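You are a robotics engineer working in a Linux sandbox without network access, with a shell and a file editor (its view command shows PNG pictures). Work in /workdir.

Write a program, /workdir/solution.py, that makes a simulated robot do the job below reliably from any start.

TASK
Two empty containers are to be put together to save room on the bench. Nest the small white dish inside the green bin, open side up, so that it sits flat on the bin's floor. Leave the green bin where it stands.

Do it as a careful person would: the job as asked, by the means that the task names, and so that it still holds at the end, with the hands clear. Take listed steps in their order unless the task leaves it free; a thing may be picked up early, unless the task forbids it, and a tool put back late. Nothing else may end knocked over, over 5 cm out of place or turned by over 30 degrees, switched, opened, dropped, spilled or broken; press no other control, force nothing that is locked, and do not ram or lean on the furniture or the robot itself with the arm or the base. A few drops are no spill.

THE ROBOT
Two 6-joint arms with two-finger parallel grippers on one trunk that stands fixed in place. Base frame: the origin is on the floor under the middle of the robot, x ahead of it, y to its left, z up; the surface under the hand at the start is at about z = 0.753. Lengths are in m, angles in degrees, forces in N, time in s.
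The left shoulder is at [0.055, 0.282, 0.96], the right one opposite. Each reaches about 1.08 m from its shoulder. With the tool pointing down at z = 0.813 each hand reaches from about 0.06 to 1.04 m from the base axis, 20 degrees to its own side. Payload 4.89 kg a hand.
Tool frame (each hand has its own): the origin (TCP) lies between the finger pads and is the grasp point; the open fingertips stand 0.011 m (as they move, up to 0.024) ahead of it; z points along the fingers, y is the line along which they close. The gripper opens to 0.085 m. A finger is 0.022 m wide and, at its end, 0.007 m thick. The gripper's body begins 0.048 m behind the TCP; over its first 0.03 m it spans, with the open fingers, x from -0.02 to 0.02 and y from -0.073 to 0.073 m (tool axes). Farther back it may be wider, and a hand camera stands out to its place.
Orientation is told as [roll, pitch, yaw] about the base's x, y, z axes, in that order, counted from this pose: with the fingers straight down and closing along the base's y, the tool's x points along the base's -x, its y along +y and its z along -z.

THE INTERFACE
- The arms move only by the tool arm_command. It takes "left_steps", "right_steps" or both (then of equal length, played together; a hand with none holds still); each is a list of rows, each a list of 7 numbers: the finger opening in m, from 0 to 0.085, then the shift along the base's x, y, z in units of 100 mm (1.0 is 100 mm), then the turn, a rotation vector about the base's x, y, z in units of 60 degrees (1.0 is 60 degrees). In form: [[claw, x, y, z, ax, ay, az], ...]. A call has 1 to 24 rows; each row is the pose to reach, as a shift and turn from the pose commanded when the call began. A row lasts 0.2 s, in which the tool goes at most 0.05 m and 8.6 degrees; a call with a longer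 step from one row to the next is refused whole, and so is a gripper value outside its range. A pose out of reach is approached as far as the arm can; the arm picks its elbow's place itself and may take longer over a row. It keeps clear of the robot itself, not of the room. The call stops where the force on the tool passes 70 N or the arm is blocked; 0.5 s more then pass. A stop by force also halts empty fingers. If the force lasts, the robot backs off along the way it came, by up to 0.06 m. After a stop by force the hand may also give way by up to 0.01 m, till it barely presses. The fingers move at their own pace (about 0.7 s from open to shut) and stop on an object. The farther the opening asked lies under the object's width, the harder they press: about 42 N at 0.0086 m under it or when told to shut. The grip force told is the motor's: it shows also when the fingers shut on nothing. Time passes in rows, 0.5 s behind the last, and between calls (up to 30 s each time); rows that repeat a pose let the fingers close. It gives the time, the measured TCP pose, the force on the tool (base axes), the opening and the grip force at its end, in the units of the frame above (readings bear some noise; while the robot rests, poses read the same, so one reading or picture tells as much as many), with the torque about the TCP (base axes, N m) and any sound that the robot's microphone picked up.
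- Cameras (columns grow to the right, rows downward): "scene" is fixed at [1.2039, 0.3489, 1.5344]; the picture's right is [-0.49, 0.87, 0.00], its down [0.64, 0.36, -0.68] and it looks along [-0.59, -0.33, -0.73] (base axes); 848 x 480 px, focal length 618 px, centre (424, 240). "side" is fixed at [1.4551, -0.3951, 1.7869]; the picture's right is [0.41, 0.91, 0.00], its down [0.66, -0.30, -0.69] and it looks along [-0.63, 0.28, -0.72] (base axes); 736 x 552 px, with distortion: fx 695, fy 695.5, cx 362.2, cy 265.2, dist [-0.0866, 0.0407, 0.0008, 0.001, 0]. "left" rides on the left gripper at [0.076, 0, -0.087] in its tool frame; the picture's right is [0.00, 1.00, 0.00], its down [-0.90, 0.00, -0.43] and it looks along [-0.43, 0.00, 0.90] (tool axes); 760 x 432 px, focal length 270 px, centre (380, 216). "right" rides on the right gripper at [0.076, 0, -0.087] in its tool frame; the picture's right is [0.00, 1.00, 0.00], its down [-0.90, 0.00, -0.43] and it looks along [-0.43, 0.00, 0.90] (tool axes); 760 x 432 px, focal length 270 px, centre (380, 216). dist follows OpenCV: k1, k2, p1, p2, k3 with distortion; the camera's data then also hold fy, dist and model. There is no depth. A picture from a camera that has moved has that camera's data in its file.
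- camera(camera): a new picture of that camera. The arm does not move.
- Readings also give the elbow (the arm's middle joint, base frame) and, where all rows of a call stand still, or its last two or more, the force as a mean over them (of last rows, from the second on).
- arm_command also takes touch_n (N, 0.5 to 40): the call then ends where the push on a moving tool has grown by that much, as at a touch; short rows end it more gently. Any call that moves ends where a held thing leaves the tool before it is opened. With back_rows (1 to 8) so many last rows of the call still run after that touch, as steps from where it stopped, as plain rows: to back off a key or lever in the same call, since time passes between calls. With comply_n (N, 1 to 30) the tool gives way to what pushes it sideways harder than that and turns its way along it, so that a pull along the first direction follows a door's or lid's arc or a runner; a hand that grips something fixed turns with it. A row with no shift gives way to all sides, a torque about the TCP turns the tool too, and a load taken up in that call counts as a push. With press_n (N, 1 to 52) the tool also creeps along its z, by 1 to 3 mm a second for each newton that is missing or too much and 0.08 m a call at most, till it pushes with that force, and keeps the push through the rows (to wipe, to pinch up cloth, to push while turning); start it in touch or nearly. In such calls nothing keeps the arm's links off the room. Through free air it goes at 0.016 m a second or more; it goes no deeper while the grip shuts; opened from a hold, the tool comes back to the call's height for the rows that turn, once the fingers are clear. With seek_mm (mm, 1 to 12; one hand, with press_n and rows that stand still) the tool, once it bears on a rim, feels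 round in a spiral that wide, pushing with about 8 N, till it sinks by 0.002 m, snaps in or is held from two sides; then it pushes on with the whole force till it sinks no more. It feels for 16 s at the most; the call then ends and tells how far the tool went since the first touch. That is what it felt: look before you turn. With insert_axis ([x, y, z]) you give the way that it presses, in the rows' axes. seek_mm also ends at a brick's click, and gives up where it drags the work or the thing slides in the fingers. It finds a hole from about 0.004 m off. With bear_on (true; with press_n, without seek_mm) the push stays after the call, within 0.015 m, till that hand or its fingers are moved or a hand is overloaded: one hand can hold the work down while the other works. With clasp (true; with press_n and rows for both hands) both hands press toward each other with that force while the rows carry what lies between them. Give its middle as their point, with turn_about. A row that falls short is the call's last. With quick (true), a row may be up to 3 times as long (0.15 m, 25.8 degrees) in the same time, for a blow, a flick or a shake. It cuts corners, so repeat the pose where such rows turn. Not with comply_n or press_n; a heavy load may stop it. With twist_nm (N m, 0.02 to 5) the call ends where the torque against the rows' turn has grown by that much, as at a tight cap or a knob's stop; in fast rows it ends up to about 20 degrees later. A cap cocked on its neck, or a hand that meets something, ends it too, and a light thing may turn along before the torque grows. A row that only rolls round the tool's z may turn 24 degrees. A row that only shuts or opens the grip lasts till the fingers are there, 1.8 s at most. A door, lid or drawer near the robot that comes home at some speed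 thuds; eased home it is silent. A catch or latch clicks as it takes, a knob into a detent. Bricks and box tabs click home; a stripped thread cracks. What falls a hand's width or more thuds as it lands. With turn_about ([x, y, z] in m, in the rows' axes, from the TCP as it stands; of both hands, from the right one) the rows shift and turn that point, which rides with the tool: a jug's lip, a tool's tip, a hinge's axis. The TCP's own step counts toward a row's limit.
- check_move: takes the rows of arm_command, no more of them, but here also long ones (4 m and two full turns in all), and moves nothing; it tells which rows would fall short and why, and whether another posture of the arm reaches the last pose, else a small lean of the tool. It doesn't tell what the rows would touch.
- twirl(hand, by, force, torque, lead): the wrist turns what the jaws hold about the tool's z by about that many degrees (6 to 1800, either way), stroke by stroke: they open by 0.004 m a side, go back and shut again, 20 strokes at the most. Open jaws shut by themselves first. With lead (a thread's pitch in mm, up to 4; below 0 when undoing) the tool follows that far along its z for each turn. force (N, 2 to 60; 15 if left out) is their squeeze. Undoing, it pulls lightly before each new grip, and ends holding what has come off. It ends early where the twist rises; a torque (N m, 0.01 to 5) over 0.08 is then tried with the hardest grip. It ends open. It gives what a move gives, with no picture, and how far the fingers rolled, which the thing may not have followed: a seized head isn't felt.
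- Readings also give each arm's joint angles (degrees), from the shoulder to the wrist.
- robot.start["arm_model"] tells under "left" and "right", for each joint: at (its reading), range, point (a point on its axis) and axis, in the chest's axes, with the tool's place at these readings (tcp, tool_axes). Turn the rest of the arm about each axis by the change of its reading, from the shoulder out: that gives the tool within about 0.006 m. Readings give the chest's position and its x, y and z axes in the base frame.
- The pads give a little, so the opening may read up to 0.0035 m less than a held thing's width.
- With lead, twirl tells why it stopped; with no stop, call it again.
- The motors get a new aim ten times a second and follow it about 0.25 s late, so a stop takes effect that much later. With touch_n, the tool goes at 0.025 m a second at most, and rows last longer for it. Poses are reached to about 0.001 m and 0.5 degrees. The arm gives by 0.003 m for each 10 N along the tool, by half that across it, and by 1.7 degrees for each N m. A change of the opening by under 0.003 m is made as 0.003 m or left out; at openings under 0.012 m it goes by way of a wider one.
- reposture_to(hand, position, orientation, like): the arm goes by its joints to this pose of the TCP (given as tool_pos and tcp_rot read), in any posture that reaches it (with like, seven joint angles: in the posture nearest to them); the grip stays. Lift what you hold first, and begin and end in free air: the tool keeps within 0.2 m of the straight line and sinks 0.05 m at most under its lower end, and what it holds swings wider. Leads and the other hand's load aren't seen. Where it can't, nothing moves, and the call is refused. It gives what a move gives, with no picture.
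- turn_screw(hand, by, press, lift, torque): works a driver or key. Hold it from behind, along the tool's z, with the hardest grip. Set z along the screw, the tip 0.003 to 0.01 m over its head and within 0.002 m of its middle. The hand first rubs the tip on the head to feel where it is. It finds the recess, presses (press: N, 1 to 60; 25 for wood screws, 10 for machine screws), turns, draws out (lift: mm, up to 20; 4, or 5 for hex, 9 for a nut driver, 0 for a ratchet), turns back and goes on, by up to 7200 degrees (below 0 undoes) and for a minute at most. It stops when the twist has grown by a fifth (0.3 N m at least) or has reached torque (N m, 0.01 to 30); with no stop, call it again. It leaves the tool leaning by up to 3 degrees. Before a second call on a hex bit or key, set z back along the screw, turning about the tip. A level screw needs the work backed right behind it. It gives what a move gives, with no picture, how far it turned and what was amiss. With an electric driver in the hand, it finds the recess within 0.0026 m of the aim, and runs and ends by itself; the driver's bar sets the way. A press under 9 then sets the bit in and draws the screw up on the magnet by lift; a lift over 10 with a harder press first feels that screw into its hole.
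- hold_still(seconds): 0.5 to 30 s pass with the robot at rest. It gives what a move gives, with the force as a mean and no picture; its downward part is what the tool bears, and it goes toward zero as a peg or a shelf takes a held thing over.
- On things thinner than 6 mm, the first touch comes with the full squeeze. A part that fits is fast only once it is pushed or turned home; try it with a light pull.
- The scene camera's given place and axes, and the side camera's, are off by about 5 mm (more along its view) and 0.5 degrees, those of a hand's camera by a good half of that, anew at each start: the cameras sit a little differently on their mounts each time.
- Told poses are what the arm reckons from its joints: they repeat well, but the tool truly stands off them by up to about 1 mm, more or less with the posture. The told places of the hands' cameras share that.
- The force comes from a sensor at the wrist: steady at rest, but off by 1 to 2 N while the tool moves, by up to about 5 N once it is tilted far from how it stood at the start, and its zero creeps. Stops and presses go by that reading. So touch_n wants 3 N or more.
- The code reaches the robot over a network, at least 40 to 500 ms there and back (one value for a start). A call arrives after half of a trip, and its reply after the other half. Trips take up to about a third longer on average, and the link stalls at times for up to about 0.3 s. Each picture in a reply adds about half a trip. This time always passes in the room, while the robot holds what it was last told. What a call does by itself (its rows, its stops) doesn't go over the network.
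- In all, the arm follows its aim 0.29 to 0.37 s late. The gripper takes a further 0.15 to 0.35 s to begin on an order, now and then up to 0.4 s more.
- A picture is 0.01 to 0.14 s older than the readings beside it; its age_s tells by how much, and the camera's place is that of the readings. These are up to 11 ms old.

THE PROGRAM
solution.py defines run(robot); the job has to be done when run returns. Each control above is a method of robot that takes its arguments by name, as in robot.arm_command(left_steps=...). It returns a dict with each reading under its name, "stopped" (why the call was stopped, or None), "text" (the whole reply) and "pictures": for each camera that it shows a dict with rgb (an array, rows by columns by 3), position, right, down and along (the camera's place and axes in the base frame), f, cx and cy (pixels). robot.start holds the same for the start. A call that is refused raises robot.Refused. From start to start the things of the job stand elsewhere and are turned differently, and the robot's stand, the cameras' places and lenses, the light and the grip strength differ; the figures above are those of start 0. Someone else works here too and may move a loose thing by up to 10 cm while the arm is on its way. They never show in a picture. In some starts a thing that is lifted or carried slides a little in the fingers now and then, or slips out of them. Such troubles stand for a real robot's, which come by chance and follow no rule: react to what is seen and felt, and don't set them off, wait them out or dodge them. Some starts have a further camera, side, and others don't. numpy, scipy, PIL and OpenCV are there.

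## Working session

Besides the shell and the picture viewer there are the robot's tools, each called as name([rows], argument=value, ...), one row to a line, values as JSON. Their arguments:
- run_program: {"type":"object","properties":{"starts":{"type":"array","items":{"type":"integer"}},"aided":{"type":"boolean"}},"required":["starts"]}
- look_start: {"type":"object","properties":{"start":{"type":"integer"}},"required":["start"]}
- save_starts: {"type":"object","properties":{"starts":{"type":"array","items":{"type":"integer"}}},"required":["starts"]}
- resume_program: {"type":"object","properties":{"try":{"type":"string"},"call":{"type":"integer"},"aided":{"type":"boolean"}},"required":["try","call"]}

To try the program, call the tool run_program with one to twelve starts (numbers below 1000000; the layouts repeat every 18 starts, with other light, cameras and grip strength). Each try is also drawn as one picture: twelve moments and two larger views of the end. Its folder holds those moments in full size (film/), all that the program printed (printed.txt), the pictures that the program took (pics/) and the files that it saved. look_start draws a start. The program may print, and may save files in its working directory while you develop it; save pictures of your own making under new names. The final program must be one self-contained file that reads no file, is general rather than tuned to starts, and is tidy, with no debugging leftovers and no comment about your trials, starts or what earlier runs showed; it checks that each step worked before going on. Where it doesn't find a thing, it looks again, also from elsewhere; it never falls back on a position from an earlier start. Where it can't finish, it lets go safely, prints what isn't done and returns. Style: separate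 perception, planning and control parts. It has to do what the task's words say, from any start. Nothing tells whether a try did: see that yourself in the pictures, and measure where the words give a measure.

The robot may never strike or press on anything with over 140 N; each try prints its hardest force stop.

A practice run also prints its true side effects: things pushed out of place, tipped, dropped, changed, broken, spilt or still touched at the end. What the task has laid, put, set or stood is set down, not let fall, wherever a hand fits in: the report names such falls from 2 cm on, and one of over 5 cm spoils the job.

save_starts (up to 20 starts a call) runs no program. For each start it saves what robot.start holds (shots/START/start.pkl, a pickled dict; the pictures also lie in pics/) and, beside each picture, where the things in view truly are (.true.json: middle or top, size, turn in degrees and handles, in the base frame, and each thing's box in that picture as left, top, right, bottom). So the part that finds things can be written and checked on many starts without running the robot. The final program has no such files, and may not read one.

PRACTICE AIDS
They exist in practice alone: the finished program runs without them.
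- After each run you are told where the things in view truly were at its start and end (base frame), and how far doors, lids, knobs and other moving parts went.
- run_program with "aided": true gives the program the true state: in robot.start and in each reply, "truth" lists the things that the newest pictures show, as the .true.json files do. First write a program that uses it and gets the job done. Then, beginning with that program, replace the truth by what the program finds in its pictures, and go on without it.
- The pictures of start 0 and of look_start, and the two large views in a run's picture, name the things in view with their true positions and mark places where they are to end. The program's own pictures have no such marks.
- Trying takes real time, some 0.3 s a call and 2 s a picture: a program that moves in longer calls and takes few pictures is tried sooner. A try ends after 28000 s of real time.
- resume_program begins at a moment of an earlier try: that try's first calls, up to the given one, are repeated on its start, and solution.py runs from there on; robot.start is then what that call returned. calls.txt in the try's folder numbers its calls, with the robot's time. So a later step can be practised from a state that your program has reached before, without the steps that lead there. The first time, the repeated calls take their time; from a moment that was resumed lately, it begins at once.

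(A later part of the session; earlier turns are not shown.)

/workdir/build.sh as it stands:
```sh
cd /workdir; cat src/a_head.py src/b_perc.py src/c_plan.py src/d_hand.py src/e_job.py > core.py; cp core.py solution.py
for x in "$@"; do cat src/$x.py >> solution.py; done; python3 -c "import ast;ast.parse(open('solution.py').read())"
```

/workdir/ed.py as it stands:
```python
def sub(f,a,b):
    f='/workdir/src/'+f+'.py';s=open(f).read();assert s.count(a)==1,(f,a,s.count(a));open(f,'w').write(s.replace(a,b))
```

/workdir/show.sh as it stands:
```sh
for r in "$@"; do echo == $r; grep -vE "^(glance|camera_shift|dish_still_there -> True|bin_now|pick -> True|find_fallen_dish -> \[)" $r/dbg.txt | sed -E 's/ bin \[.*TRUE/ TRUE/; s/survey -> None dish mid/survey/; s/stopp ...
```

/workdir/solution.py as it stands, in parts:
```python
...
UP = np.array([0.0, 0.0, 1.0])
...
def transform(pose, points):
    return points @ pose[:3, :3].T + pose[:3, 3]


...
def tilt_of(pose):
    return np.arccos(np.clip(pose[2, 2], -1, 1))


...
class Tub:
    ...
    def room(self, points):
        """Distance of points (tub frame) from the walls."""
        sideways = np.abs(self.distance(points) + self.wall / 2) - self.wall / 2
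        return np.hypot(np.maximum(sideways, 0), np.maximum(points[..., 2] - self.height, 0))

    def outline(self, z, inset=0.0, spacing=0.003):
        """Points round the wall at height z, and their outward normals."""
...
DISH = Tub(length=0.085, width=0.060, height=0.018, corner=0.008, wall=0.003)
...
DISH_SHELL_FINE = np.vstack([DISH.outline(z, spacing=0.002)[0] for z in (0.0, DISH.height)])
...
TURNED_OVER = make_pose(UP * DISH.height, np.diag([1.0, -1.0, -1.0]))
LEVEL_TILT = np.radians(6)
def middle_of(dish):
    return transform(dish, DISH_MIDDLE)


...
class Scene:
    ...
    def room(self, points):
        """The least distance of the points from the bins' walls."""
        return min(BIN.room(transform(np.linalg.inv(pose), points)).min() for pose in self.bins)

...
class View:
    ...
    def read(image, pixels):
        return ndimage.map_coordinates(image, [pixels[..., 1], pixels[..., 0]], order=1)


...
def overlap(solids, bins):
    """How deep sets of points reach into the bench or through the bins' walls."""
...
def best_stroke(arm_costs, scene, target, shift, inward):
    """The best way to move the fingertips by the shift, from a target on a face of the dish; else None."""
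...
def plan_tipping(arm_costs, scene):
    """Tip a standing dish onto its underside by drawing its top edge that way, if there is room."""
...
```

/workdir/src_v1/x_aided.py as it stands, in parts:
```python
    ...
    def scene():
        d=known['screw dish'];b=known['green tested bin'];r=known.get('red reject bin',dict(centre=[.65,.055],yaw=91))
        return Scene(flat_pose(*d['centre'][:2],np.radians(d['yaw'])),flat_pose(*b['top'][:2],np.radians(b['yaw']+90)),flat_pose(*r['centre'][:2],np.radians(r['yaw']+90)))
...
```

resume_program(try="009_start3", call=44, aided=true)

```text
start 3: the program ran to its end; ended at 541 s after 144 calls; force stops 0; side effects: none; picture: runs/022_start3/film.png
truly, at the start (base frame, m): screw dish middle [0.898, 0.023, 0.762], turned 112.0 degrees; green tested bin top [0.9, -0.1, 0.755], turned 90.0 degrees; tester lid middle [0.639, 0.238, 0.834], turned to -0.0 degrees (shut 0.0, open 100.0); supply mains plug middle [0.605, -0.288, 0.819], turned -180.0 degrees; tester mains plug middle [0.705, -0.288, 0.819], turned -180.0 degrees; supply mains cord middle [0.562, 0.241, 0.761]; circuit board tester middle [0.638, 0.28, 0.796], turned 90.0 degrees; test button middle [0.648, 0.355, 0.807], slid to -0.0 (shut 0.0, open 0.004); red reject bin middle [0.7, 0.055, 0.783], turned 91.0 degrees; circuit board middle [0.701, 0.056, 0.762], turned -177.0 degrees; tester power switch middle [0.648, 0.393, 0.808], turned to -12.0 degrees (shut -12.0, open 12.0); tester mains cord middle [0.625, -0.077, 0.766]; ink pad middle [0.865, -0.242, 0.761], turned 90.0 degrees
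truly, at the end (base frame, m): screw dish middle [0.92, -0.101, 0.766], turned 0.0 degrees; green tested bin top [0.9, -0.1, 0.755], turned 90.0 degrees; green tested bin middle [0.9, -0.1, 0.783], turned 90.0 degrees; ink pad middle [0.865, -0.242, 0.761], turned 90.0 degrees; inspection stamp middle [1.0, -0.235, 0.792], turned -180.0 degrees; tester mains plug middle [0.705, -0.288, 0.819], turned -180.0 degrees; tester power switch middle [0.648, 0.393, 0.808], turned to -12.0 degrees (shut -12.0, open 12.0); test button middle [0.648, 0.355, 0.807], slid to -0.0 (shut 0.0, open 0.004); red reject bin middle [0.7, 0.055, 0.783], turned 91.0 degrees; circuit board middle [0.701, 0.056, 0.762], turned -177.0 degrees; tester mains cord middle [0.625, -0.077, 0.766]; tester lid middle [0.639, 0.238, 0.834], turned to -0.0 degrees (shut 0.0, open 100.0); silicone key strip middle [0.907, 0.167, 0.768], turned 177.0 degrees; supply mains plug middle [0.605, -0.288, 0.819], turned -180.0 degrees; circuit board tester middle [0.638, 0.28, 0.796], turned 90.0 degrees; silicone key strip middle [0.911, 0.189, 0.768], turned 177.0 degrees
truly, parts that move: tester lid turns from 0 (shut) to 100 (open) degrees: -0 at the start, -0 to -0 on the way, -0 at the end; test button slides from 0 (shut) to 4 (open) mm: -0 at the start, -0 to -0 on the way, -0 at the end; tester power switch turns from -12 (shut) to 12 (open) degrees: -12 at the start, -12 to -12 on the way, -12 at the end
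Done: the white dish lies flat in the green bin, open side up.
```

```bash
cd /workdir && sh show.sh runs/022_start3 | cut -c1-170
```

```text
== runs/022_start3
make_plan -> Carry(right end w 0.003 lean 12 cost 0.53 to bin)  (1.6s)
survey [0.912  0.0146 0.7619] [yaw 7 tilt 180] TRUE [0.912, 0.016, 0.762] yaw -173.0 tilt 180 (20.2s)
make_plan -> Stroke(left push shift [0.0384 0.0294 0.    ] pitch 12 cost 0.54)  (6.5s)
survey [0.9118 0.0154 0.762 ] [yaw 6 tilt 180] TRUE [0.912, 0.016, 0.762] yaw -173.0 tilt 180 (11.1s)
make_plan -> Stroke(left push shift [0.0388 0.0289 0.    ] pitch 12 cost 0.24)  (7.2s)
survey [0.9464 0.0209 0.762 ] [yaw -176 tilt 180] TRUE [0.947, 0.021, 0.762] yaw -176.0 tilt 180 (10.2s)
make_plan -> Stroke(left push shift [-0.0021  0.0289  0.    ] pitch 27 cost 1.08)  (3.1s)
survey [0.9447 0.045  0.762 ] [yaw -177 tilt 180] TRUE [0.945, 0.046, 0.762] yaw -177.0 tilt 180 (9.8s)
make_plan -> Carry(left side w 0.06 lean 157 cost 1.33 to SPOT over)  (2.5s)
hold_now -> Grasp(lean 157.0 depth 115.6 at [22.   0.  -6.9])  (0.0s)
hold_now -> Grasp(lean 157.0 depth 115.6 at [22.   0.  -6.9])  (0.0s)
   stop left 324.1 [ 0.709  -0.1106  0.7948] aim [ 0.7092 -0.1106  0.7785] gap 0.0601 [1.5, -0.7, -1.0]  TOUCH
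lower -> True  (0.0s)
deliver -> True  (0.1s)
survey [ 0.7222 -0.0965  0.7618] [yaw -135 tilt 180] TRUE [0.723, -0.096, 0.762] yaw -135.0 tilt 180 (12.2s)
make_plan -> Carry(left side w 0.06 lean 135 cost 2.43 to SPOT)  (0.5s)
hold_now -> Grasp(lean 135.0 depth 102.1 at [22.   0.  -6.3])  (0.0s)
hold_now -> Grasp(lean 135.0 depth 102.1 at [22.   0.  -6.3])  (0.0s)
   stop left 395.3 [ 0.6992 -0.1193  0.8219] aim [ 0.6997 -0.1189  0.8175] gap 0.0601 [0.9, 0.8, 2.7]  TOUCH
lower -> True  (0.0s)
deliver -> True  (0.1s)
survey [ 0.7177 -0.101   0.762 ] [yaw 45 tilt 0] TRUE [0.718, -0.1, 0.762] yaw 45.0 tilt 0 (9.1s)
make_plan -> Carry(right end w 0.003 lean 0 cost 0.51 to bin)  (2.4s)
survey [ 0.7184 -0.1022  0.762 ] [yaw 45 tilt 0] TRUE [0.718, -0.1, 0.762] yaw 45.0 tilt 0 (8.6s)
make_plan -> Carry(right end w 0.003 lean 0 cost 0.21 to bin)  (2.2s)
   stop right 469.4 [ 0.6888 -0.1318  0.8141] aim [ 0.6887 -0.132   0.8558] gap 0.0 [-0.1, 0.1, 0.0]  the held thing left the tool
survey [ 0.7155 -0.1047  0.762 ] [yaw 46 tilt 0] TRUE [0.715, -0.103, 0.762] yaw 45.0 tilt 0 (8.4s)
make_plan -> Carry(right end w 0.003 lean 0 cost 0.21 to bin)  (2.5s)
hold_now -> Grasp(lean 0.3 depth 13.1 at [-41.   -0.6  29.3])  (0.0s)
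hold_now -> Grasp(lean 1.3 depth 13.9 at [-41.   -1.   28.7])  (0.0s)
   stop right 523.7 [ 0.8786 -0.1007  0.7858] aim [ 0.8785 -0.1008  0.7838] gap 0.0026 [0.3, 0.3, 1.5]  TOUCH
lower -> True  (0.0s)
deliver -> True  (0.2s)
survey [ 0.9192 -0.1019  0.766 ] [yaw 1 tilt 0] TRUE [0.92, -0.101, 0.766] yaw 0.0 tilt 0 (8.0s)
```

View /workdir/runs/022_start3/film.png

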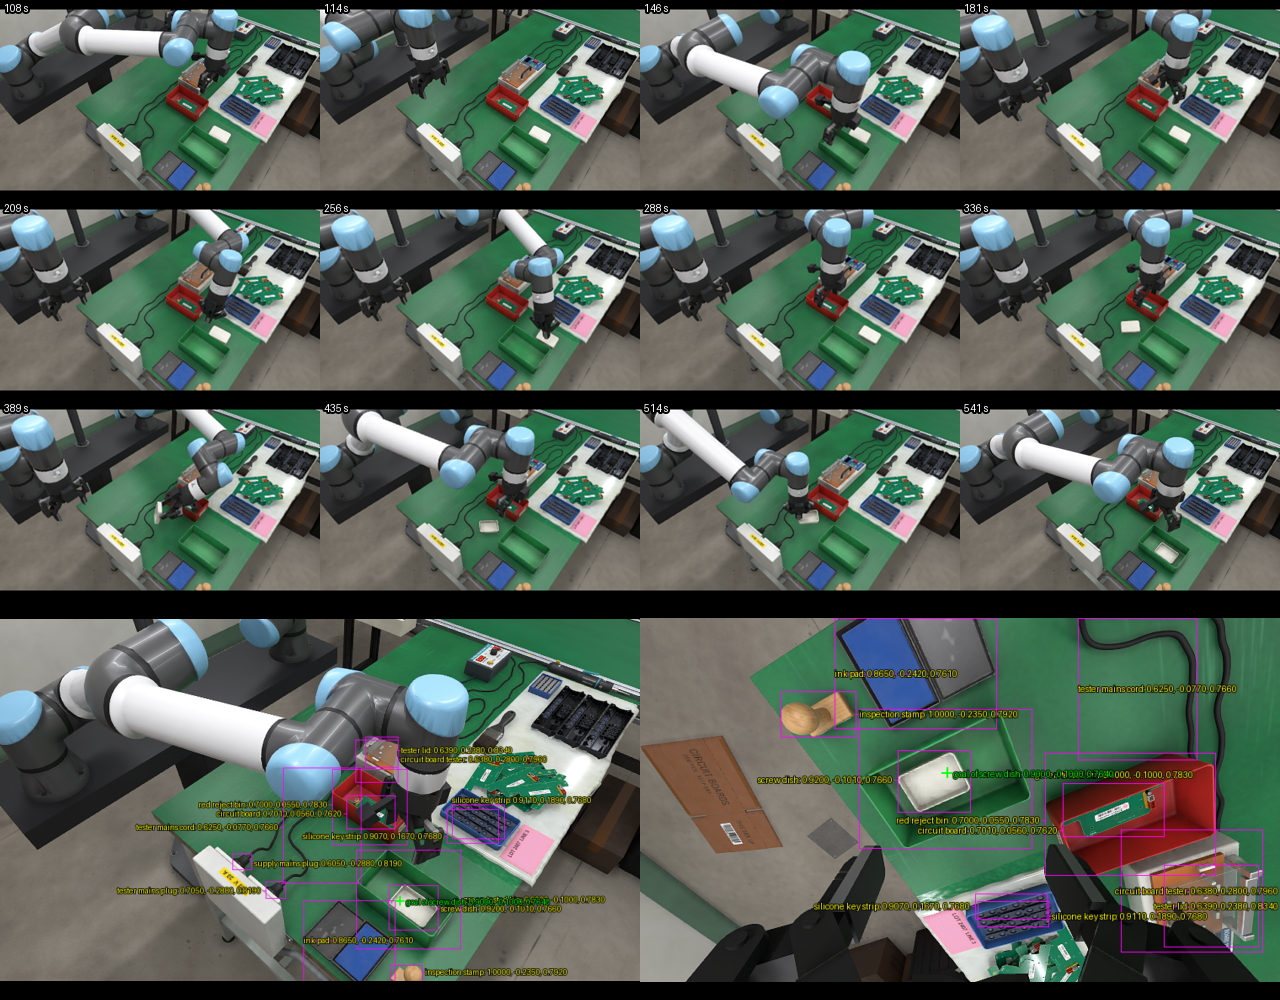

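```bash
cd /workdir && sh build.sh z_debug x_resume && echo "LAYOUT=9" >> solution.py
```

```text
(no output)
```

resume_program(try="009_start9", call=40, aided=true)

```text
start 9: the program ran to its end; ended at 150 s after 28 calls; force stops 0; side effects: screw dish tipped; picture: runs/023_start9/film.png
truly, at the start (base frame, m): screw dish middle [0.899, 0.073, 0.762], turned -2.0 degrees; green tested bin top [0.929, -0.093, 0.755], turned 77.0 degrees; tester lid middle [0.589, 0.238, 0.834], turned to -0.0 degrees (shut 0.0, open 100.0); tester mains plug middle [0.655, -0.288, 0.819], turned -180.0 degrees; supply mains plug middle [0.555, -0.288, 0.819], turned -180.0 degrees; test button middle [0.598, 0.355, 0.807], slid to -0.0 (shut 0.0, open 0.004); circuit board tester middle [0.588, 0.28, 0.796], turned 90.0 degrees; tester power switch middle [0.598, 0.393, 0.808], turned to -12.0 degrees (shut -12.0, open 12.0); supply mains cord middle [0.512, 0.241, 0.761]; circuit board middle [0.801, 0.346, 0.771], turned 96.0 degrees; red reject bin middle [0.65, 0.055, 0.783], turned 91.0 degrees; circuit board middle [0.651, 0.056, 0.762], turned -177.0 degrees; ink pad middle [0.815, -0.242, 0.761], turned 90.0 degrees; silicone key strip middle [0.857, 0.211, 0.768], turned 179.0 degrees; silicone key strip middle [0.863, 0.233, 0.768], turned 178.0 degrees; silicone key strip middle [0.861, 0.189, 0.768], turned 177.0 degrees
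truly, at the end (base frame, m): screw dish middle [0.962, -0.017, 0.792], turned 77.0 degrees; green tested bin top [0.929, -0.093, 0.755], turned 77.0 degrees; green tested bin middle [0.929, -0.093, 0.783], turned 77.0 degrees; silicone key strip middle [0.857, 0.167, 0.768], turned 177.0 degrees; red reject bin middle [0.65, 0.055, 0.783], turned 91.0 degrees; silicone key strip middle [0.861, 0.189, 0.768], turned 177.0 degrees; circuit board middle [0.651, 0.056, 0.762], turned -177.0 degrees; tester power switch middle [0.598, 0.393, 0.808], turned to -12.0 degrees (shut -12.0, open 12.0); key strip tray middle [0.86, 0.2, 0.771], turned 88.0 degrees; silicone key strip middle [0.857, 0.211, 0.768], turned 179.0 degrees; test button middle [0.598, 0.355, 0.807], slid to -0.0 (shut 0.0, open 0.004); silicone key strip middle [0.863, 0.233, 0.768], turned 178.0 degrees; tester lid middle [0.589, 0.238, 0.834], turned to -0.0 degrees (shut 0.0, open 100.0); ink pad middle [0.815, -0.242, 0.761], turned 90.0 degrees; inspection stamp middle [0.95, -0.235, 0.792], turned -180.0 degrees; tester mains cord middle [0.575, -0.077, 0.766]
truly, parts that move: tester lid turns from 0 (shut) to 100 (open) degrees: -0 at the start, -0 to -0 on the way, -0 at the end; test button slides from 0 (shut) to 4 (open) mm: -0 at the start, -0 to -0 on the way, -0 at the end; tester power switch turns from -12 (shut) to 12 (open) degrees: -12 at the start, -12 to -12 on the way, -12 at the end
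Not done: the dish does not lie flat in the bin, and there is no safe way to take it there.
```

```bash
cd /workdir && sh show.sh runs/023_* | cut -c1-170; sh build.sh z_debug x_resume && echo "LAYOUT=7" >> solution.py
```

```text
== runs/023_start9
make_plan -> Carry(right end w 0.003 lean 17 cost 0.58 to bin)  (1.5s)
survey [ 0.9605 -0.0223  0.7931] [yaw 78 tilt 63] TRUE [0.96, -0.023, 0.795] yaw 77.0 tilt 63 (12.8s)
make_plan -> Stroke(right press shift [0.0213 0.0825 0.    ] pitch 34 cost 0.72)  (0.8s)
survey [ 0.963  -0.0155  0.7901] [yaw -103 tilt 54] TRUE [0.962, -0.017, 0.792] yaw 77.0 tilt 53 (10.9s)
make_plan -> None  (0.6s)
```

resume_program(try="009_start7", call=35, aided=true)

```text
start 7: the program ran to its end; ended at 198 s after 38 calls; force stops 0; side effects: none; picture: runs/024_start7/film.png
truly, at the start (base frame, m): screw dish middle [0.87, 0.072, 0.762], turned 49.0 degrees; green tested bin top [0.8, -0.05, 0.755], turned 90.0 degrees; tester lid middle [0.539, 0.288, 0.834], turned to -0.0 degrees (shut 0.0, open 100.0); test button middle [0.548, 0.405, 0.807], slid to -0.0 (shut 0.0, open 0.004); supply mains plug middle [0.505, -0.238, 0.819], turned 180.0 degrees; circuit board tester middle [0.538, 0.33, 0.796], turned 90.0 degrees; tester power switch middle [0.549, 0.443, 0.808], turned to -12.0 degrees (shut -12.0, open 12.0); tester mains plug middle [0.605, -0.238, 0.819], turned 180.0 degrees; supply mains cord middle [0.462, 0.291, 0.761]; circuit board middle [0.751, 0.396, 0.771], turned 96.0 degrees; red reject bin middle [0.6, 0.105, 0.783], turned 91.0 degrees; circuit board middle [0.601, 0.105, 0.762], turned -177.0 degrees; silicone key strip middle [0.807, 0.261, 0.768], turned 179.0 degrees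; silicone key strip middle [0.813, 0.283, 0.768], turned 178.0 degrees; silicone key strip middle [0.811, 0.239, 0.768], turned 177.0 degrees; silicone key strip middle [0.807, 0.217, 0.768], turned 177.0 degrees
truly, at the end (base frame, m): screw dish middle [0.82, -0.056, 0.766], turned -180.0 degrees; green tested bin top [0.8, -0.05, 0.755], turned 90.0 degrees; green tested bin middle [0.8, -0.05, 0.783], turned 90.0 degrees; inspection stamp middle [0.9, -0.185, 0.792], turned -180.0 degrees; ink pad middle [0.765, -0.192, 0.761], turned 90.0 degrees; tester mains plug middle [0.605, -0.238, 0.819], turned 180.0 degrees; supply mains plug middle [0.505, -0.238, 0.819], turned 180.0 degrees; red reject bin middle [0.6, 0.105, 0.783], turned 91.0 degrees; circuit board middle [0.601, 0.105, 0.762], turned -177.0 degrees; silicone key strip middle [0.807, 0.217, 0.768], turned 177.0 degrees; tester mains cord middle [0.525, -0.027, 0.766]; silicone key strip middle [0.811, 0.239, 0.768], turned 177.0 degrees; key strip tray middle [0.81, 0.25, 0.771], turned 88.0 degrees; silicone key strip middle [0.807, 0.261, 0.768], turned 179.0 degrees; silicone key strip middle [0.813, 0.283, 0.768], turned 178.0 degrees; lot card middle [0.934, 0.25, 0.761], turned 90.0 degrees
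truly, parts that move: tester lid turns from 0 (shut) to 100 (open) degrees: -0 at the start, -0 to -0 on the way, -0 at the end; test button slides from 0 (shut) to 4 (open) mm: -0 at the start, -0 to -0 on the way, -0 at the end; tester power switch turns from -12 (shut) to 12 (open) degrees: -12 at the start, -12 to -12 on the way, -12 at the end
Done: the white dish lies flat in the green bin, open side up.
```

```bash
cd /workdir && sh show.sh runs/024_* | cut -c1-170
```

```text
== runs/024_start7
make_plan -> Carry(left end w 0.003 lean 6 cost 0.25 to bin)  (1.5s)
survey [0.799  0.0313 0.7836] [yaw -174 tilt 90] TRUE [0.799, 0.031, 0.783] yaw 6.0 tilt 90 (13.9s)
make_plan -> Carry(left end w 0.003 lean 44 cost 4.17 to bin)  (1.3s)
hold_now -> Grasp(lean 44.0 depth 13.5 at [-41.    9.5  29.7])  (0.0s)
hold_now -> Grasp(lean 34.2 depth 11.5 at [-40.9  15.   32.8])  (0.0s)
hold_now -> Grasp(lean 34.3 depth 12.1 at [-40.9  14.4  32.2])  (0.0s)
   stop left 180.9 [ 0.7791 -0.0454  0.7951] aim [ 0.7792 -0.0447  0.7927] gap 0.003 [-0.4, 1.9, 0.6]  TOUCH
lower -> True  (0.0s)
deliver -> True  (0.4s)
survey [ 0.8198 -0.0554  0.766 ] [yaw 0 tilt 0] TRUE [0.82, -0.056, 0.766] yaw -180.0 tilt 0 (8.4s)
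```

```bash
cd /workdir && python - <<'EOF'
from ed import sub
sub('c_plan','''def slide_of(dish, contact, shift, count=8):''','''def plan_drawing_out(arm_costs, scene):
    """Draw the foot of a leaning dish away from what it leans on, so that it slides down flat, if there is room."""
    tilt = tilt_of(scene.dish)
    if not LEVEL_TILT < tilt < np.radians(80):
        return None
    points = transform(scene.dish, DISH.outline(0.007, DISH.wall)[0])
    foot = points[points[:, 2] < points[:, 2].min() + 0.005]
    shift = scene.dish[:3, 2] * [1, 1, 0] / np.sin(tilt) * (np.ptp(points[:, 2]) * np.tan(tilt / 2) + 0.025)
    swept = np.vstack([foot + share * shift for share in np.linspace(0.2, 1.2, 11)])
    if min(scene.room(swept), scene.clutter.room(swept)) < 0.002:
        return None
    return best_stroke(arm_costs, scene, foot.mean(axis=0), shift, -UP)


def slide_of(dish, contact, shift, count=8):''')
sub('c_plan','''        return plan_tipping(arm_costs, replace(scene, dish=scene.dish @ TURNED_OVER))''','''        return plan_drawing_out(arm_costs, scene) or plan_tipping(arm_costs, replace(scene, dish=scene.dish @ TURNED_OVER))''')
sub('c_plan','''pressing on the dish's top, or pushing its side''','''pressing on the dish, or pushing its side''')
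EOF
sh build.sh z_debug x_resume && echo "LAYOUT=9" >> solution.py
```

```text
(no output)
```

resume_program(try="009_start9", call=40, aided=true)

```text
start 9: the program ran to its end; ended at 428 s after 124 calls; force stops 0; side effects: screw dish tipped; picture: runs/025_start9/film.png
truly, at the start (base frame, m): screw dish middle [0.899, 0.073, 0.762], turned -2.0 degrees; green tested bin top [0.929, -0.093, 0.755], turned 77.0 degrees; tester lid middle [0.589, 0.238, 0.834], turned to -0.0 degrees (shut 0.0, open 100.0); tester mains plug middle [0.655, -0.288, 0.819], turned -180.0 degrees; supply mains plug middle [0.555, -0.288, 0.819], turned -180.0 degrees; test button middle [0.598, 0.355, 0.807], slid to -0.0 (shut 0.0, open 0.004); circuit board tester middle [0.588, 0.28, 0.796], turned 90.0 degrees; tester power switch middle [0.598, 0.393, 0.808], turned to -12.0 degrees (shut -12.0, open 12.0); supply mains cord middle [0.512, 0.241, 0.761]; circuit board middle [0.801, 0.346, 0.771], turned 96.0 degrees; red reject bin middle [0.65, 0.055, 0.783], turned 91.0 degrees; circuit board middle [0.651, 0.056, 0.762], turned -177.0 degrees; ink pad middle [0.815, -0.242, 0.761], turned 90.0 degrees; silicone key strip middle [0.857, 0.211, 0.768], turned 179.0 degrees; silicone key strip middle [0.863, 0.233, 0.768], turned 178.0 degrees; silicone key strip middle [0.861, 0.189, 0.768], turned 177.0 degrees
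truly, at the end (base frame, m): 
truly, parts that move: tester lid turns from 0 (shut) to 100 (open) degrees: -0 at the start, -0 to -0 on the way, -0 at the end; test button slides from 0 (shut) to 4 (open) mm: -0 at the start, -0 to -0 on the way, -0 at the end; tester power switch turns from -12 (shut) to 12 (open) degrees: -12 at the start, -12 to -12 on the way, -12 at the end
Not done: the dish does not lie flat in the bin, and there is no safe way to take it there.
```

```bash
cd /workdir && sh show.sh runs/025_* | cut -c1-170
```

```text
== runs/025_start9
make_plan -> Carry(right end w 0.003 lean 17 cost 0.58 to bin)  (1.8s)
survey [ 0.9605 -0.0222  0.793 ] [yaw 78 tilt 63] TRUE [0.96, -0.023, 0.795] yaw 77.0 tilt 63 (12.9s)
make_plan -> Stroke(left press shift [0.017  0.0661 0.    ] pitch 24 cost 0.83)  (0.8s)
survey [ 0.9605 -0.0233  0.7949] [yaw -102 tilt 62] TRUE [0.96, -0.023, 0.795] yaw 77.0 tilt 63 (14.1s)
make_plan -> Stroke(left press shift [0.0167 0.0648 0.    ] pitch 24 cost 0.53)  (0.7s)
   stop left 166.1 [ 0.9619 -0.0061  0.793 ] aim [ 0.9616 -0.0063  0.7767] gap 0.0 [0.2, -1.5, 0.4]  TOUCH
   stop left 169.8 [0.9786 0.0572 0.7767] aim [0.9786 0.0587 0.793 ] gap 0.0 [-1.5, -5.4, 4.0] SHORT 621, -0.4131, 1.3851]
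left joints allow a turn about the tool's z of: [260.0, -80.0]
chest position: [-0
survey [ 0.9641 -0.0044  0.7967] [yaw 33 tilt 89] TRUE [0.964, -0.005, 0.795] yaw 77.0 tilt 90 (17.8s)
make_plan -> Carry(right side w 0.06 lean 135 cost 4.25 to SPOT)  (0.3s)
find_fallen_dish -> None  (8.2s)
survey -> the white dish was not found dish mid [ 0.9641 -0.0044  0.7967] [yaw 33 tilt 89] TRUE [0.964, -0.005, 0.795] yaw 77.0 tilt 90 (16.3s)
find_fallen_dish -> None  (8.5s)
survey -> the white dish was not found dish mid [ 0.9641 -0.0044  0.7967] [yaw 33 tilt 89] TRUE [0.964, -0.005, 0.795] yaw 77.0 tilt 90 (17.5s)
find_fallen_dish -> None  (7.8s)
survey -> the white dish was not found dish mid [ 0.9641 -0.0044  0.7967] [yaw 33 tilt 89] TRUE [0.964, -0.005, 0.795] yaw 77.0 tilt 90 (16.0s)
survey [ 0.9666 -0.0043  0.7932] [yaw 169 tilt 90] TRUE [0.964, -0.005, 0.795] yaw 77.0 tilt 90 (10.1s)
make_plan -> Stroke(right press shift [0.0106 0.0458 0.    ] pitch 34 cost 0.63)  (0.5s)
   stop right 331.1 [ 0.9639 -0.0024  0.8632] aim [ 0.9636 -0.0034  0.8551] gap 0.0 [0.7, 0.6, 1.4]  TOUCH
   stop right 334.0 [0.974  0.0428 0.8563] aim [0.9745 0.0434 0.8632] gap 0.0 [0.2, 0.3, 0.3] SHORT _elbow: [0.449, -0.2901, 1.071]
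right joints allow a turn about the tool's z of: [230.0, -110.0]
chest p
survey [0.9743 0.0472 0.7619] [yaw 77 tilt 180] TRUE [0.976, 0.046, 0.762] yaw -103.0 tilt 180 (15.7s)
make_plan -> Stroke(left push shift [-0.0335 -0.035   0.    ] pitch 24 cost 0.72)  (2.3s)
survey [0.9766 0.0461 0.762 ] [yaw 76 tilt 180] TRUE [0.976, 0.046, 0.762] yaw -103.0 tilt 180 (10.1s)
make_plan -> Stroke(left push shift [-0.0338 -0.0347  0.    ] pitch 24 cost 0.42)  (1.4s)
survey [0.9666 0.0127 0.762 ] [yaw -97 tilt 180] TRUE [0.976, 0.046, 0.762] yaw -103.0 tilt 180 (6.1s)
make_plan -> None  (6.0s)
```

View /workdir/runs/025_start9/film.png

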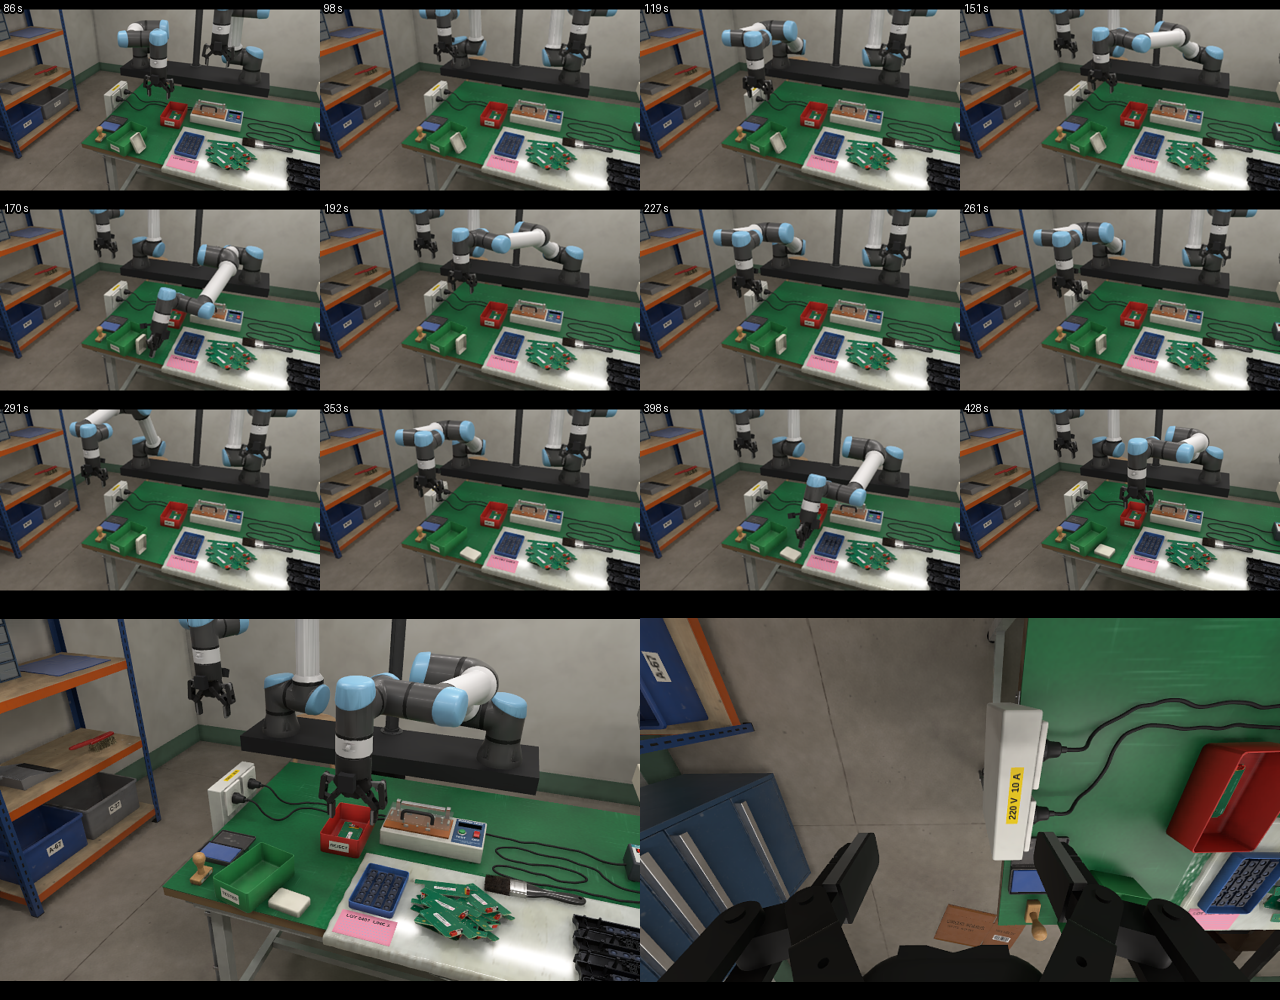

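```bash
cd /workdir && cat t6.py; cat t10.py | head -40; cat logm.py
```

```text
from data import *
import sys
ims=[]
for a in sys.argv[1:]:
    run,k=a.split(':');es,sc=surveys(run)[int(k)];D=sc['scene'][0];c=np.array(sc['truth']['screw dish']['centre']);row=[]
    for e in es[:5]:
        v=mkview(e);im=e['pic']['rgb'].copy();p=v.pixels(c).astype(int);im=cv2.copyMakeBorder(im,200,200,200,200,0);x,y=np.clip(p+200,70,[1090,760])
        cr=cv2.resize(im[y-64:y+64,x-64:x+64],(256,256),interpolation=cv2.INTER_CUBIC)
        pts=((v.pixels(transform(D,DISH.rim(.008)[0]))+200-[x-64,y-64]+.5)*2-.5).round().astype(int)
        for q in pts: cv2.circle(cr,tuple(int(z) for z in q),1,(255,0,255),-1)
        row.append(cr[:,:,::-1].copy())
    while len(row)<5: row.append(row[0]*0)
    cv2.putText(row[0],f"{a} t{sc['truth']['screw dish']['tilt']}",(3,15),0,.5,(0,255,255),1);ims+=row
montage(ims,'pics/a.png',5,(256,256))
from data import *
import sys,os
def desc(p,S):
    if p is None: return 'NONE'
    if isinstance(p,Stroke): return f"Stroke({p.arm.side} {'press' if p.pressing else 'push'} {np.round(p.shift,3)} pitch {180-np.degrees(tilt_of(p.tool)):.0f} cost {p.cost:.2f})"
    T=S.dish@p.grasp.tool;g=p.destination(p.grasp,S,T)[0];d=g@np.linalg.inv(p.grasp.tool)
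    return f"Carry({p.arm.side} {'end' if abs(p.grasp.tool[0,1])>.5 else 'side'} w{p.grasp.width} lean {np.degrees(p.grasp.lean):.0f} pitch {180-np.degrees(tilt_of(T)):.0f}->{180-np.degrees(tilt_of(g)):.0f} tilt {np.degrees(tilt_of(d)):.0f} {'bin' if p.spots is None else np.round(middle_of(d)[:2],2)} cost {p.cost:.2f})"
def arms_of(run):
    s=pickle.load(open(f"shots/{int(run.split('start')[1])%18}/start.pkl",'rb'));return [(ArmModel(s,k),0) for k in ('right','left')]
if __name__=='__main__':
  for run in [os.path.basename(d) for d in sorted(sum([glob.glob(f'runs/{p}_*') for p in sys.argv[1:]],[]))]:
    for k,(es,sc) in enumerate(surveys(run)):
        t=sc['truth']['screw dish']
        if len(es)<5 or sc['scene'][1] is None: continue
        S=Scene(*sc['scene']);vs=[mkview(e) for e in es];area=((S.bin[:2,3]+t['centre'][:2])/2,.36)
        S.dish=find_fallen_dish(vs,S,area);S.clutter=Clutter(vs,S,area);t0=time.process_time()
        print(run,k,'t',t['tilt'],round(np.degrees(tilt_of(S.dish))),np.round(S.dish[:2,2],1),np.round((middle_of(S.dish)-t['centre'])*1000),desc(make_plan(arms_of(run),S),S),f'{time.process_time()-t0:.1f}s')
import sys,pickle,cv2,numpy as np
def montage(ims,out,cols=3,size=(570,324)):
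    ims=[cv2.resize(i,size,interpolation=cv2.INTER_AREA) for i in ims]
    while len(ims)%cols: ims.append(ims[0]*0)
    cv2.imwrite(out,np.vstack([np.hstack(ims[k:k+cols]) for k in range(0,len(ims),cols)]))
if __name__=='__main__':
    ims=[]
    for run in sys.argv[2:]:
        for e in pickle.load(open(f'runs/{run}/log.pkl','rb')):
            if e['tag'] in sys.argv[1].split(',') and e['cam'] in('left','right'):
                im=e['pic']['rgb'][:,:,::-1].copy();cv2.putText(im,run+' '+e['tag'],(5,25),0,.8,(0,255,255),2);ims.append(im)
    montage(ims,'pics/a.png')
```

```bash
cd /workdir && python - <<'EOF'
import re
from ed import sub
s=open('src/c_plan.py').read()
a=s.index('def plan_drawing_out');b=s.index('def slide_of')
s=s[:a]+'''def plan_drawing_in(arm_costs, scene):
    """Push a leaning or standing dish along its foot towards the robot, where it is easier to take, if there is room."""
    if tilt_of(scene.dish) < np.radians(20):
        return None
    inward = np.cross(UP, scene.dish[:3, 2]) / np.sin(tilt_of(scene.dish))
    inward *= -np.sign(inward @ middle_of(scene.dish))
    points = transform(scene.dish, DISH_SHELL_FINE)
    low = points[np.abs(points[:, 2] - points[:, 2].min() - 0.016) < 0.004]
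    contact = low.mean(axis=0) + inward * ((low - low.mean(axis=0)) @ inward).min()
    shift = 0.06 * inward
    if scene.clutter.room(points + shift) < 0.003 or overlap(points + shift, scene.bins) > 0.008:
        return None
    return best_stroke(arm_costs, scene, contact - 0.005 * inward, shift, inward)


'''+s[b:]
s=s.replace('plan_drawing_out','plan_drawing_in')
open('src/c_plan.py','w').write(s)
sub('c_plan','''pressing on the dish, or pushing its side''','''pressing on the dish's top, or pushing its side''')
EOF
sh build.sh z_debug x_resume && echo "LAYOUT=9" >> solution.py
```

```text
(no output)
```

resume_program(try="009_start9", call=40, aided=true)

```text
start 9: the program ran to its end; ended at 937 s after 340 calls; force stops 0; side effects: screw dish tipped; picture: runs/026_start9/film.png
truly, at the start (base frame, m): screw dish middle [0.899, 0.073, 0.762], turned -2.0 degrees; green tested bin top [0.929, -0.093, 0.755], turned 77.0 degrees; tester lid middle [0.589, 0.238, 0.834], turned to -0.0 degrees (shut 0.0, open 100.0); tester mains plug middle [0.655, -0.288, 0.819], turned -180.0 degrees; supply mains plug middle [0.555, -0.288, 0.819], turned -180.0 degrees; test button middle [0.598, 0.355, 0.807], slid to -0.0 (shut 0.0, open 0.004); circuit board tester middle [0.588, 0.28, 0.796], turned 90.0 degrees; tester power switch middle [0.598, 0.393, 0.808], turned to -12.0 degrees (shut -12.0, open 12.0); supply mains cord middle [0.512, 0.241, 0.761]; circuit board middle [0.801, 0.346, 0.771], turned 96.0 degrees; red reject bin middle [0.65, 0.055, 0.783], turned 91.0 degrees; circuit board middle [0.651, 0.056, 0.762], turned -177.0 degrees; ink pad middle [0.815, -0.242, 0.761], turned 90.0 degrees; silicone key strip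 middle [0.857, 0.211, 0.768], turned 179.0 degrees; silicone key strip middle [0.863, 0.233, 0.768], turned 178.0 degrees; silicone key strip middle [0.861, 0.189, 0.768], turned 177.0 degrees
truly, at the end (base frame, m): screw dish middle [0.964, -0.03, 0.792], turned 73.0 degrees; green tested bin top [0.927, -0.104, 0.755], turned 73.0 degrees; green tested bin middle [0.927, -0.104, 0.783], turned 73.0 degrees; inspection stamp middle [0.95, -0.235, 0.792], turned -180.0 degrees; lot card middle [0.984, 0.2, 0.761], turned 90.0 degrees; silicone key strip middle [0.857, 0.167, 0.768], turned 177.0 degrees; silicone key strip middle [0.861, 0.189, 0.768], turned 177.0 degrees; key strip tray middle [0.86, 0.2, 0.771], turned 88.0 degrees; tester power switch middle [0.598, 0.393, 0.808], turned to -12.0 degrees (shut -12.0, open 12.0); ink pad middle [0.815, -0.242, 0.761], turned 90.0 degrees; silicone key strip middle [0.857, 0.211, 0.768], turned 179.0 degrees; test button middle [0.598, 0.355, 0.807], slid to -0.0 (shut 0.0, open 0.004); silicone key strip middle [0.863, 0.233, 0.768], turned 178.0 degrees; tester lid middle [0.589, 0.238, 0.834], turned to -0.0 degrees (shut 0.0, open 100.0); circuit board tester middle [0.588, 0.28, 0.796], turned 90.0 degrees; supply mains cord middle [0.512, 0.241, 0.761]
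truly, parts that move: tester lid turns from 0 (shut) to 100 (open) degrees: -0 at the start, -0 to -0 on the way, -0 at the end; test button slides from 0 (shut) to 4 (open) mm: -0 at the start, -0 to -0 on the way, -0 at the end; tester power switch turns from -12 (shut) to 12 (open) degrees: -12 at the start, -12 to -12 on the way, -12 at the end
Not done: the dish does not lie flat in the bin.
```

```bash
cd /workdir && sh show.sh runs/026_* | cut -c1-170
```

```text
== runs/026_start9
make_plan -> Carry(right end w 0.003 lean 17 cost 0.58 to bin)  (2.0s)
survey [ 0.9604 -0.0222  0.7932] [yaw 78 tilt 63] TRUE [0.96, -0.023, 0.795] yaw 77.0 tilt 63 (12.9s)
make_plan -> Stroke(right press shift [0.0212 0.0825 0.    ] pitch 34 cost 0.71)  (1.0s)
survey [ 0.9638 -0.014   0.7896] [yaw -103 tilt 52] TRUE [0.963, -0.016, 0.792] yaw 77.0 tilt 52 (9.4s)
make_plan -> Stroke(right push shift [-0.0581  0.0149  0.    ] pitch 34 cost 1.99)  (0.7s)
   stop right 162.0 [ 1.0091 -0.0104  0.8025] aim [ 1.009  -0.0106  0.798 ] gap 0.0 [0.2, 0.8, 0.5]  TOUCH
survey [ 0.9639 -0.0146  0.7898] [yaw -104 tilt 52] TRUE [0.963, -0.016, 0.792] yaw 76.0 tilt 52 (10.7s)
make_plan -> Stroke(right push shift [-0.0581  0.0148  0.    ] pitch 34 cost 2.05)  (0.9s)
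   stop right 197.7 [ 1.0093 -0.0111  0.8031] aim [ 1.0092 -0.0112  0.7981] gap 0.0 [0.9, 1.3, 0.5]  TOUCH
survey [ 0.9633 -0.0147  0.7902] [yaw -103 tilt 53] TRUE [0.963, -0.016, 0.792] yaw 76.0 tilt 52 (11.0s)
make_plan -> Stroke(right push shift [-0.058   0.0153  0.    ] pitch 34 cost 1.95)  (0.7s)
   stop right 233.1 [ 1.0081 -0.011   0.8033] aim [ 1.0084 -0.0117  0.7985] gap 0.0 [0.6, 1.2, 1.0]  TOUCH
survey [ 0.9637 -0.0153  0.7896] [yaw -103 tilt 53] TRUE [0.963, -0.017, 0.792] yaw 76.0 tilt 53 (9.5s)
make_plan -> Stroke(right push shift [-0.0581  0.0151  0.    ] pitch 34 cost 2.10)  (0.6s)
   stop right 267.2 [ 1.009  -0.0128  0.8038] aim [ 1.0088 -0.0122  0.7979] gap 0.0 [0.5, 0.6, 0.6]  TOUCH
survey [ 0.9633 -0.0159  0.79  ] [yaw -104 tilt 53] TRUE [0.963, -0.018, 0.792] yaw 76.0 tilt 53 (10.5s)
make_plan -> Stroke(right push shift [-0.0581  0.0151  0.    ] pitch 34 cost 2.21)  (0.9s)
   stop right 302.4 [ 1.0081 -0.0132  0.8049] aim [ 1.0085 -0.013   0.7981] gap 0.0 [1.3, 1.2, 0.8]  TOUCH
survey [ 0.9633 -0.0163  0.7896] [yaw -103 tilt 53] TRUE [0.963, -0.018, 0.792] yaw 76.0 tilt 53 (10.1s)
make_plan -> Stroke(right push shift [-0.0581  0.0149  0.    ] pitch 34 cost 2.29)  (0.9s)
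   stop right 337.2 [ 1.0088 -0.0129  0.8036] aim [ 1.0085 -0.0133  0.7978] gap 0.0 [1.1, 1.0, 0.5]  TOUCH
survey [ 0.9631 -0.0169  0.79  ] [yaw -103 tilt 53] TRUE [0.962, -0.018, 0.792] yaw 76.0 tilt 53 (11.3s)
make_plan -> Stroke(right push shift [-0.058   0.0152  0.    ] pitch 34 cost 2.15)  (0.8s)
   stop right 373.4 [ 1.008  -0.0134  0.8034] aim [ 1.0084 -0.0135  0.7979] gap 0.0 [0.9, 1.4, 0.3]  TOUCH
survey [ 0.9629 -0.0177  0.7902] [yaw -104 tilt 54] TRUE [0.962, -0.019, 0.792] yaw 76.0 tilt 53 (10.9s)
make_plan -> Stroke(right push shift [-0.058   0.0154  0.    ] pitch 34 cost 2.19)  (0.8s)
   stop right 408.8 [ 1.0082 -0.0153  0.8048] aim [ 1.0082 -0.0145  0.798 ] gap 0.0 [0.6, 1.2, -0.2]  TOUCH
survey [ 0.9623 -0.0183  0.7904] [yaw 77 tilt 54] TRUE [0.962, -0.02, 0.792] yaw 76.0 tilt 53 (8.7s)
make_plan -> Stroke(right push shift [-0.0579  0.0156  0.    ] pitch 34 cost 2.24)  (0.8s)
   stop right 442.2 [ 1.0077 -0.0148  0.8032] aim [ 1.0074 -0.0157  0.798 ] gap 0.0 [0.4, 1.8, -0.4]  TOUCH
survey [ 0.9626 -0.019   0.7901] [yaw 76 tilt 54] TRUE [0.962, -0.021, 0.793] yaw 76.0 tilt 54 (10.9s)
make_plan -> Stroke(right push shift [-0.0579  0.0156  0.    ] pitch 34 cost 2.36)  (0.8s)
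   stop right 477.7 [ 1.0083 -0.0172  0.8048] aim [ 1.0077 -0.0165  0.7976] gap 0.0 [0.7, 1.4, 0.3]  TOUCH
survey [ 0.9626 -0.0198  0.7907] [yaw -104 tilt 54] TRUE [0.962, -0.021, 0.793] yaw 76.0 tilt 54 (11.2s)
make_plan -> Stroke(right push shift [-0.0578  0.016   0.    ] pitch 34 cost 2.29)  (0.8s)
   stop right 513.1 [ 1.0071 -0.0176  0.8054] aim [ 1.0077 -0.0177  0.7983] gap 0.0 [0.7, 1.2, 0.4]  TOUCH
survey [ 0.9634 -0.0202  0.79  ] [yaw -104 tilt 54] TRUE [0.963, -0.022, 0.793] yaw 76.0 tilt 53 (10.7s)
make_plan -> Stroke(right push shift [-0.0577  0.0163  0.    ] pitch 34 cost 2.25)  (0.6s)
   stop right 549.5 [ 1.0089 -0.018   0.8041] aim [ 1.0085 -0.0182  0.7976] gap 0.0 [0.9, 0.9, 0.0]  TOUCH
survey [ 0.9631 -0.0212  0.7904] [yaw 75 tilt 54] TRUE [0.962, -0.023, 0.793] yaw 75.0 tilt 54 (10.8s)
make_plan -> Stroke(right push shift [-0.0576  0.0167  0.    ] pitch 34 cost 2.31)  (0.7s)
   stop right 585.1 [ 1.0081 -0.0202  0.8061] aim [ 1.0082 -0.0199  0.7978] gap 0.0 [0.8, 1.5, 0.9]  TOUCH
survey [ 0.9634 -0.0217  0.7903] [yaw 76 tilt 54] TRUE [0.963, -0.023, 0.793] yaw 75.0 tilt 54 (11.6s)
make_plan -> Stroke(right push shift [-0.0577  0.0166  0.    ] pitch 34 cost 2.36)  (0.8s)
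   stop right 621.3 [ 1.0083 -0.0198  0.8045] aim [ 1.0085 -0.0201  0.7978] gap 0.0 [1.0, 1.0, 0.2]  TOUCH
survey [ 0.964  -0.0226  0.7901] [yaw -104 tilt 54] TRUE [0.963, -0.024, 0.793] yaw 75.0 tilt 54 (10.0s)
make_plan -> Stroke(right push shift [-0.0576  0.0169  0.    ] pitch 34 cost 2.25)  (1.1s)
   stop right 656.0 [ 1.0091 -0.0206  0.8046] aim [ 1.0091 -0.0211  0.7977] gap 0.0 [0.8, 1.6, 0.4]  TOUCH
survey [ 0.9639 -0.023   0.7904] [yaw -105 tilt 54] TRUE [0.963, -0.024, 0.792] yaw 75.0 tilt 53 (10.2s)
make_plan -> Stroke(right push shift [-0.0575  0.017   0.    ] pitch 34 cost 2.13)  (0.6s)
   stop right 690.3 [ 1.0086 -0.0219  0.8052] aim [ 1.009  -0.0215  0.798 ] gap 0.0 [1.1, 0.9, 0.4]  TOUCH
survey [ 0.9641 -0.0237  0.7903] [yaw -105 tilt 54] TRUE [0.963, -0.025, 0.793] yaw 75.0 tilt 54 (11.2s)
make_plan -> Stroke(right push shift [-0.0576  0.0169  0.    ] pitch 34 cost 2.22)  (0.9s)
   stop right 725.9 [ 1.0101 -0.022   0.8045] aim [ 1.0094 -0.0218  0.798 ] gap 0.0 [0.7, 0.7, 0.6]  TOUCH
survey [ 0.9643 -0.0241  0.7898] [yaw -105 tilt 54] TRUE [0.963, -0.026, 0.793] yaw 75.0 tilt 54 (10.2s)
make_plan -> Stroke(right push shift [-0.0574  0.0174  0.    ] pitch 34 cost 2.27)  (0.8s)
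   stop right 760.9 [ 1.0094 -0.0229  0.8045] aim [ 1.0094 -0.0231  0.7973] gap 0.0 [0.7, 1.5, 0.5]  TOUCH
survey [ 0.9642 -0.0244  0.7898] [yaw -105 tilt 53] TRUE [0.963, -0.026, 0.792] yaw 74.0 tilt 53 (10.3s)
make_plan -> Stroke(right push shift [-0.0574  0.0174  0.    ] pitch 34 cost 2.13)  (0.6s)
   stop right 795.2 [ 1.009  -0.0233  0.8035] aim [ 1.0093 -0.0232  0.7974] gap 0.0 [1.2, 1.2, -0.1]  TOUCH
survey [ 0.964  -0.0261  0.79  ] [yaw -106 tilt 54] TRUE [0.963, -0.027, 0.793] yaw 74.0 tilt 54 (8.0s)
make_plan -> Stroke(right push shift [-0.0573  0.018   0.    ] pitch 34 cost 2.29)  (0.8s)
   stop right 827.8 [ 1.0088 -0.0257  0.8055] aim [ 1.0091 -0.0256  0.7974] gap 0.0 [0.5, 0.6, 0.1]  TOUCH
survey [ 0.9646 -0.027   0.7903] [yaw 74 tilt 54] TRUE [0.964, -0.028, 0.793] yaw 74.0 tilt 54 (10.9s)
make_plan -> Stroke(right push shift [-0.0573  0.0178  0.    ] pitch 34 cost 2.23)  (1.0s)
   stop right 863.3 [ 1.01   -0.0262  0.8044] aim [ 1.0098 -0.0262  0.7979] gap 0.0 [0.8, 1.9, 0.2]  TOUCH
survey [ 0.9646 -0.0276  0.7903] [yaw 74 tilt 54] TRUE [0.964, -0.029, 0.793] yaw 74.0 tilt 53 (10.9s)
make_plan -> Stroke(right push shift [-0.0573  0.0179  0.    ] pitch 34 cost 2.28)  (0.9s)
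   stop right 898.6 [ 1.0092 -0.0267  0.8044] aim [ 1.0098 -0.0269  0.7979] gap 0.0 [0.8, 1.8, 0.4]  TOUCH
survey [ 0.9647 -0.0282  0.7902] [yaw -106 tilt 53] TRUE [0.964, -0.03, 0.792] yaw 73.0 tilt 53 (10.6s)
make_plan -> Stroke(right push shift [-0.0572  0.0182  0.    ] pitch 34 cost 1.98)  (0.7s)
   stop right 933.6 [ 1.0103 -0.0269  0.8034] aim [ 1.0101 -0.0271  0.7981] gap 0.0 [0.4, 1.2, 0.0]  TOUCH
```

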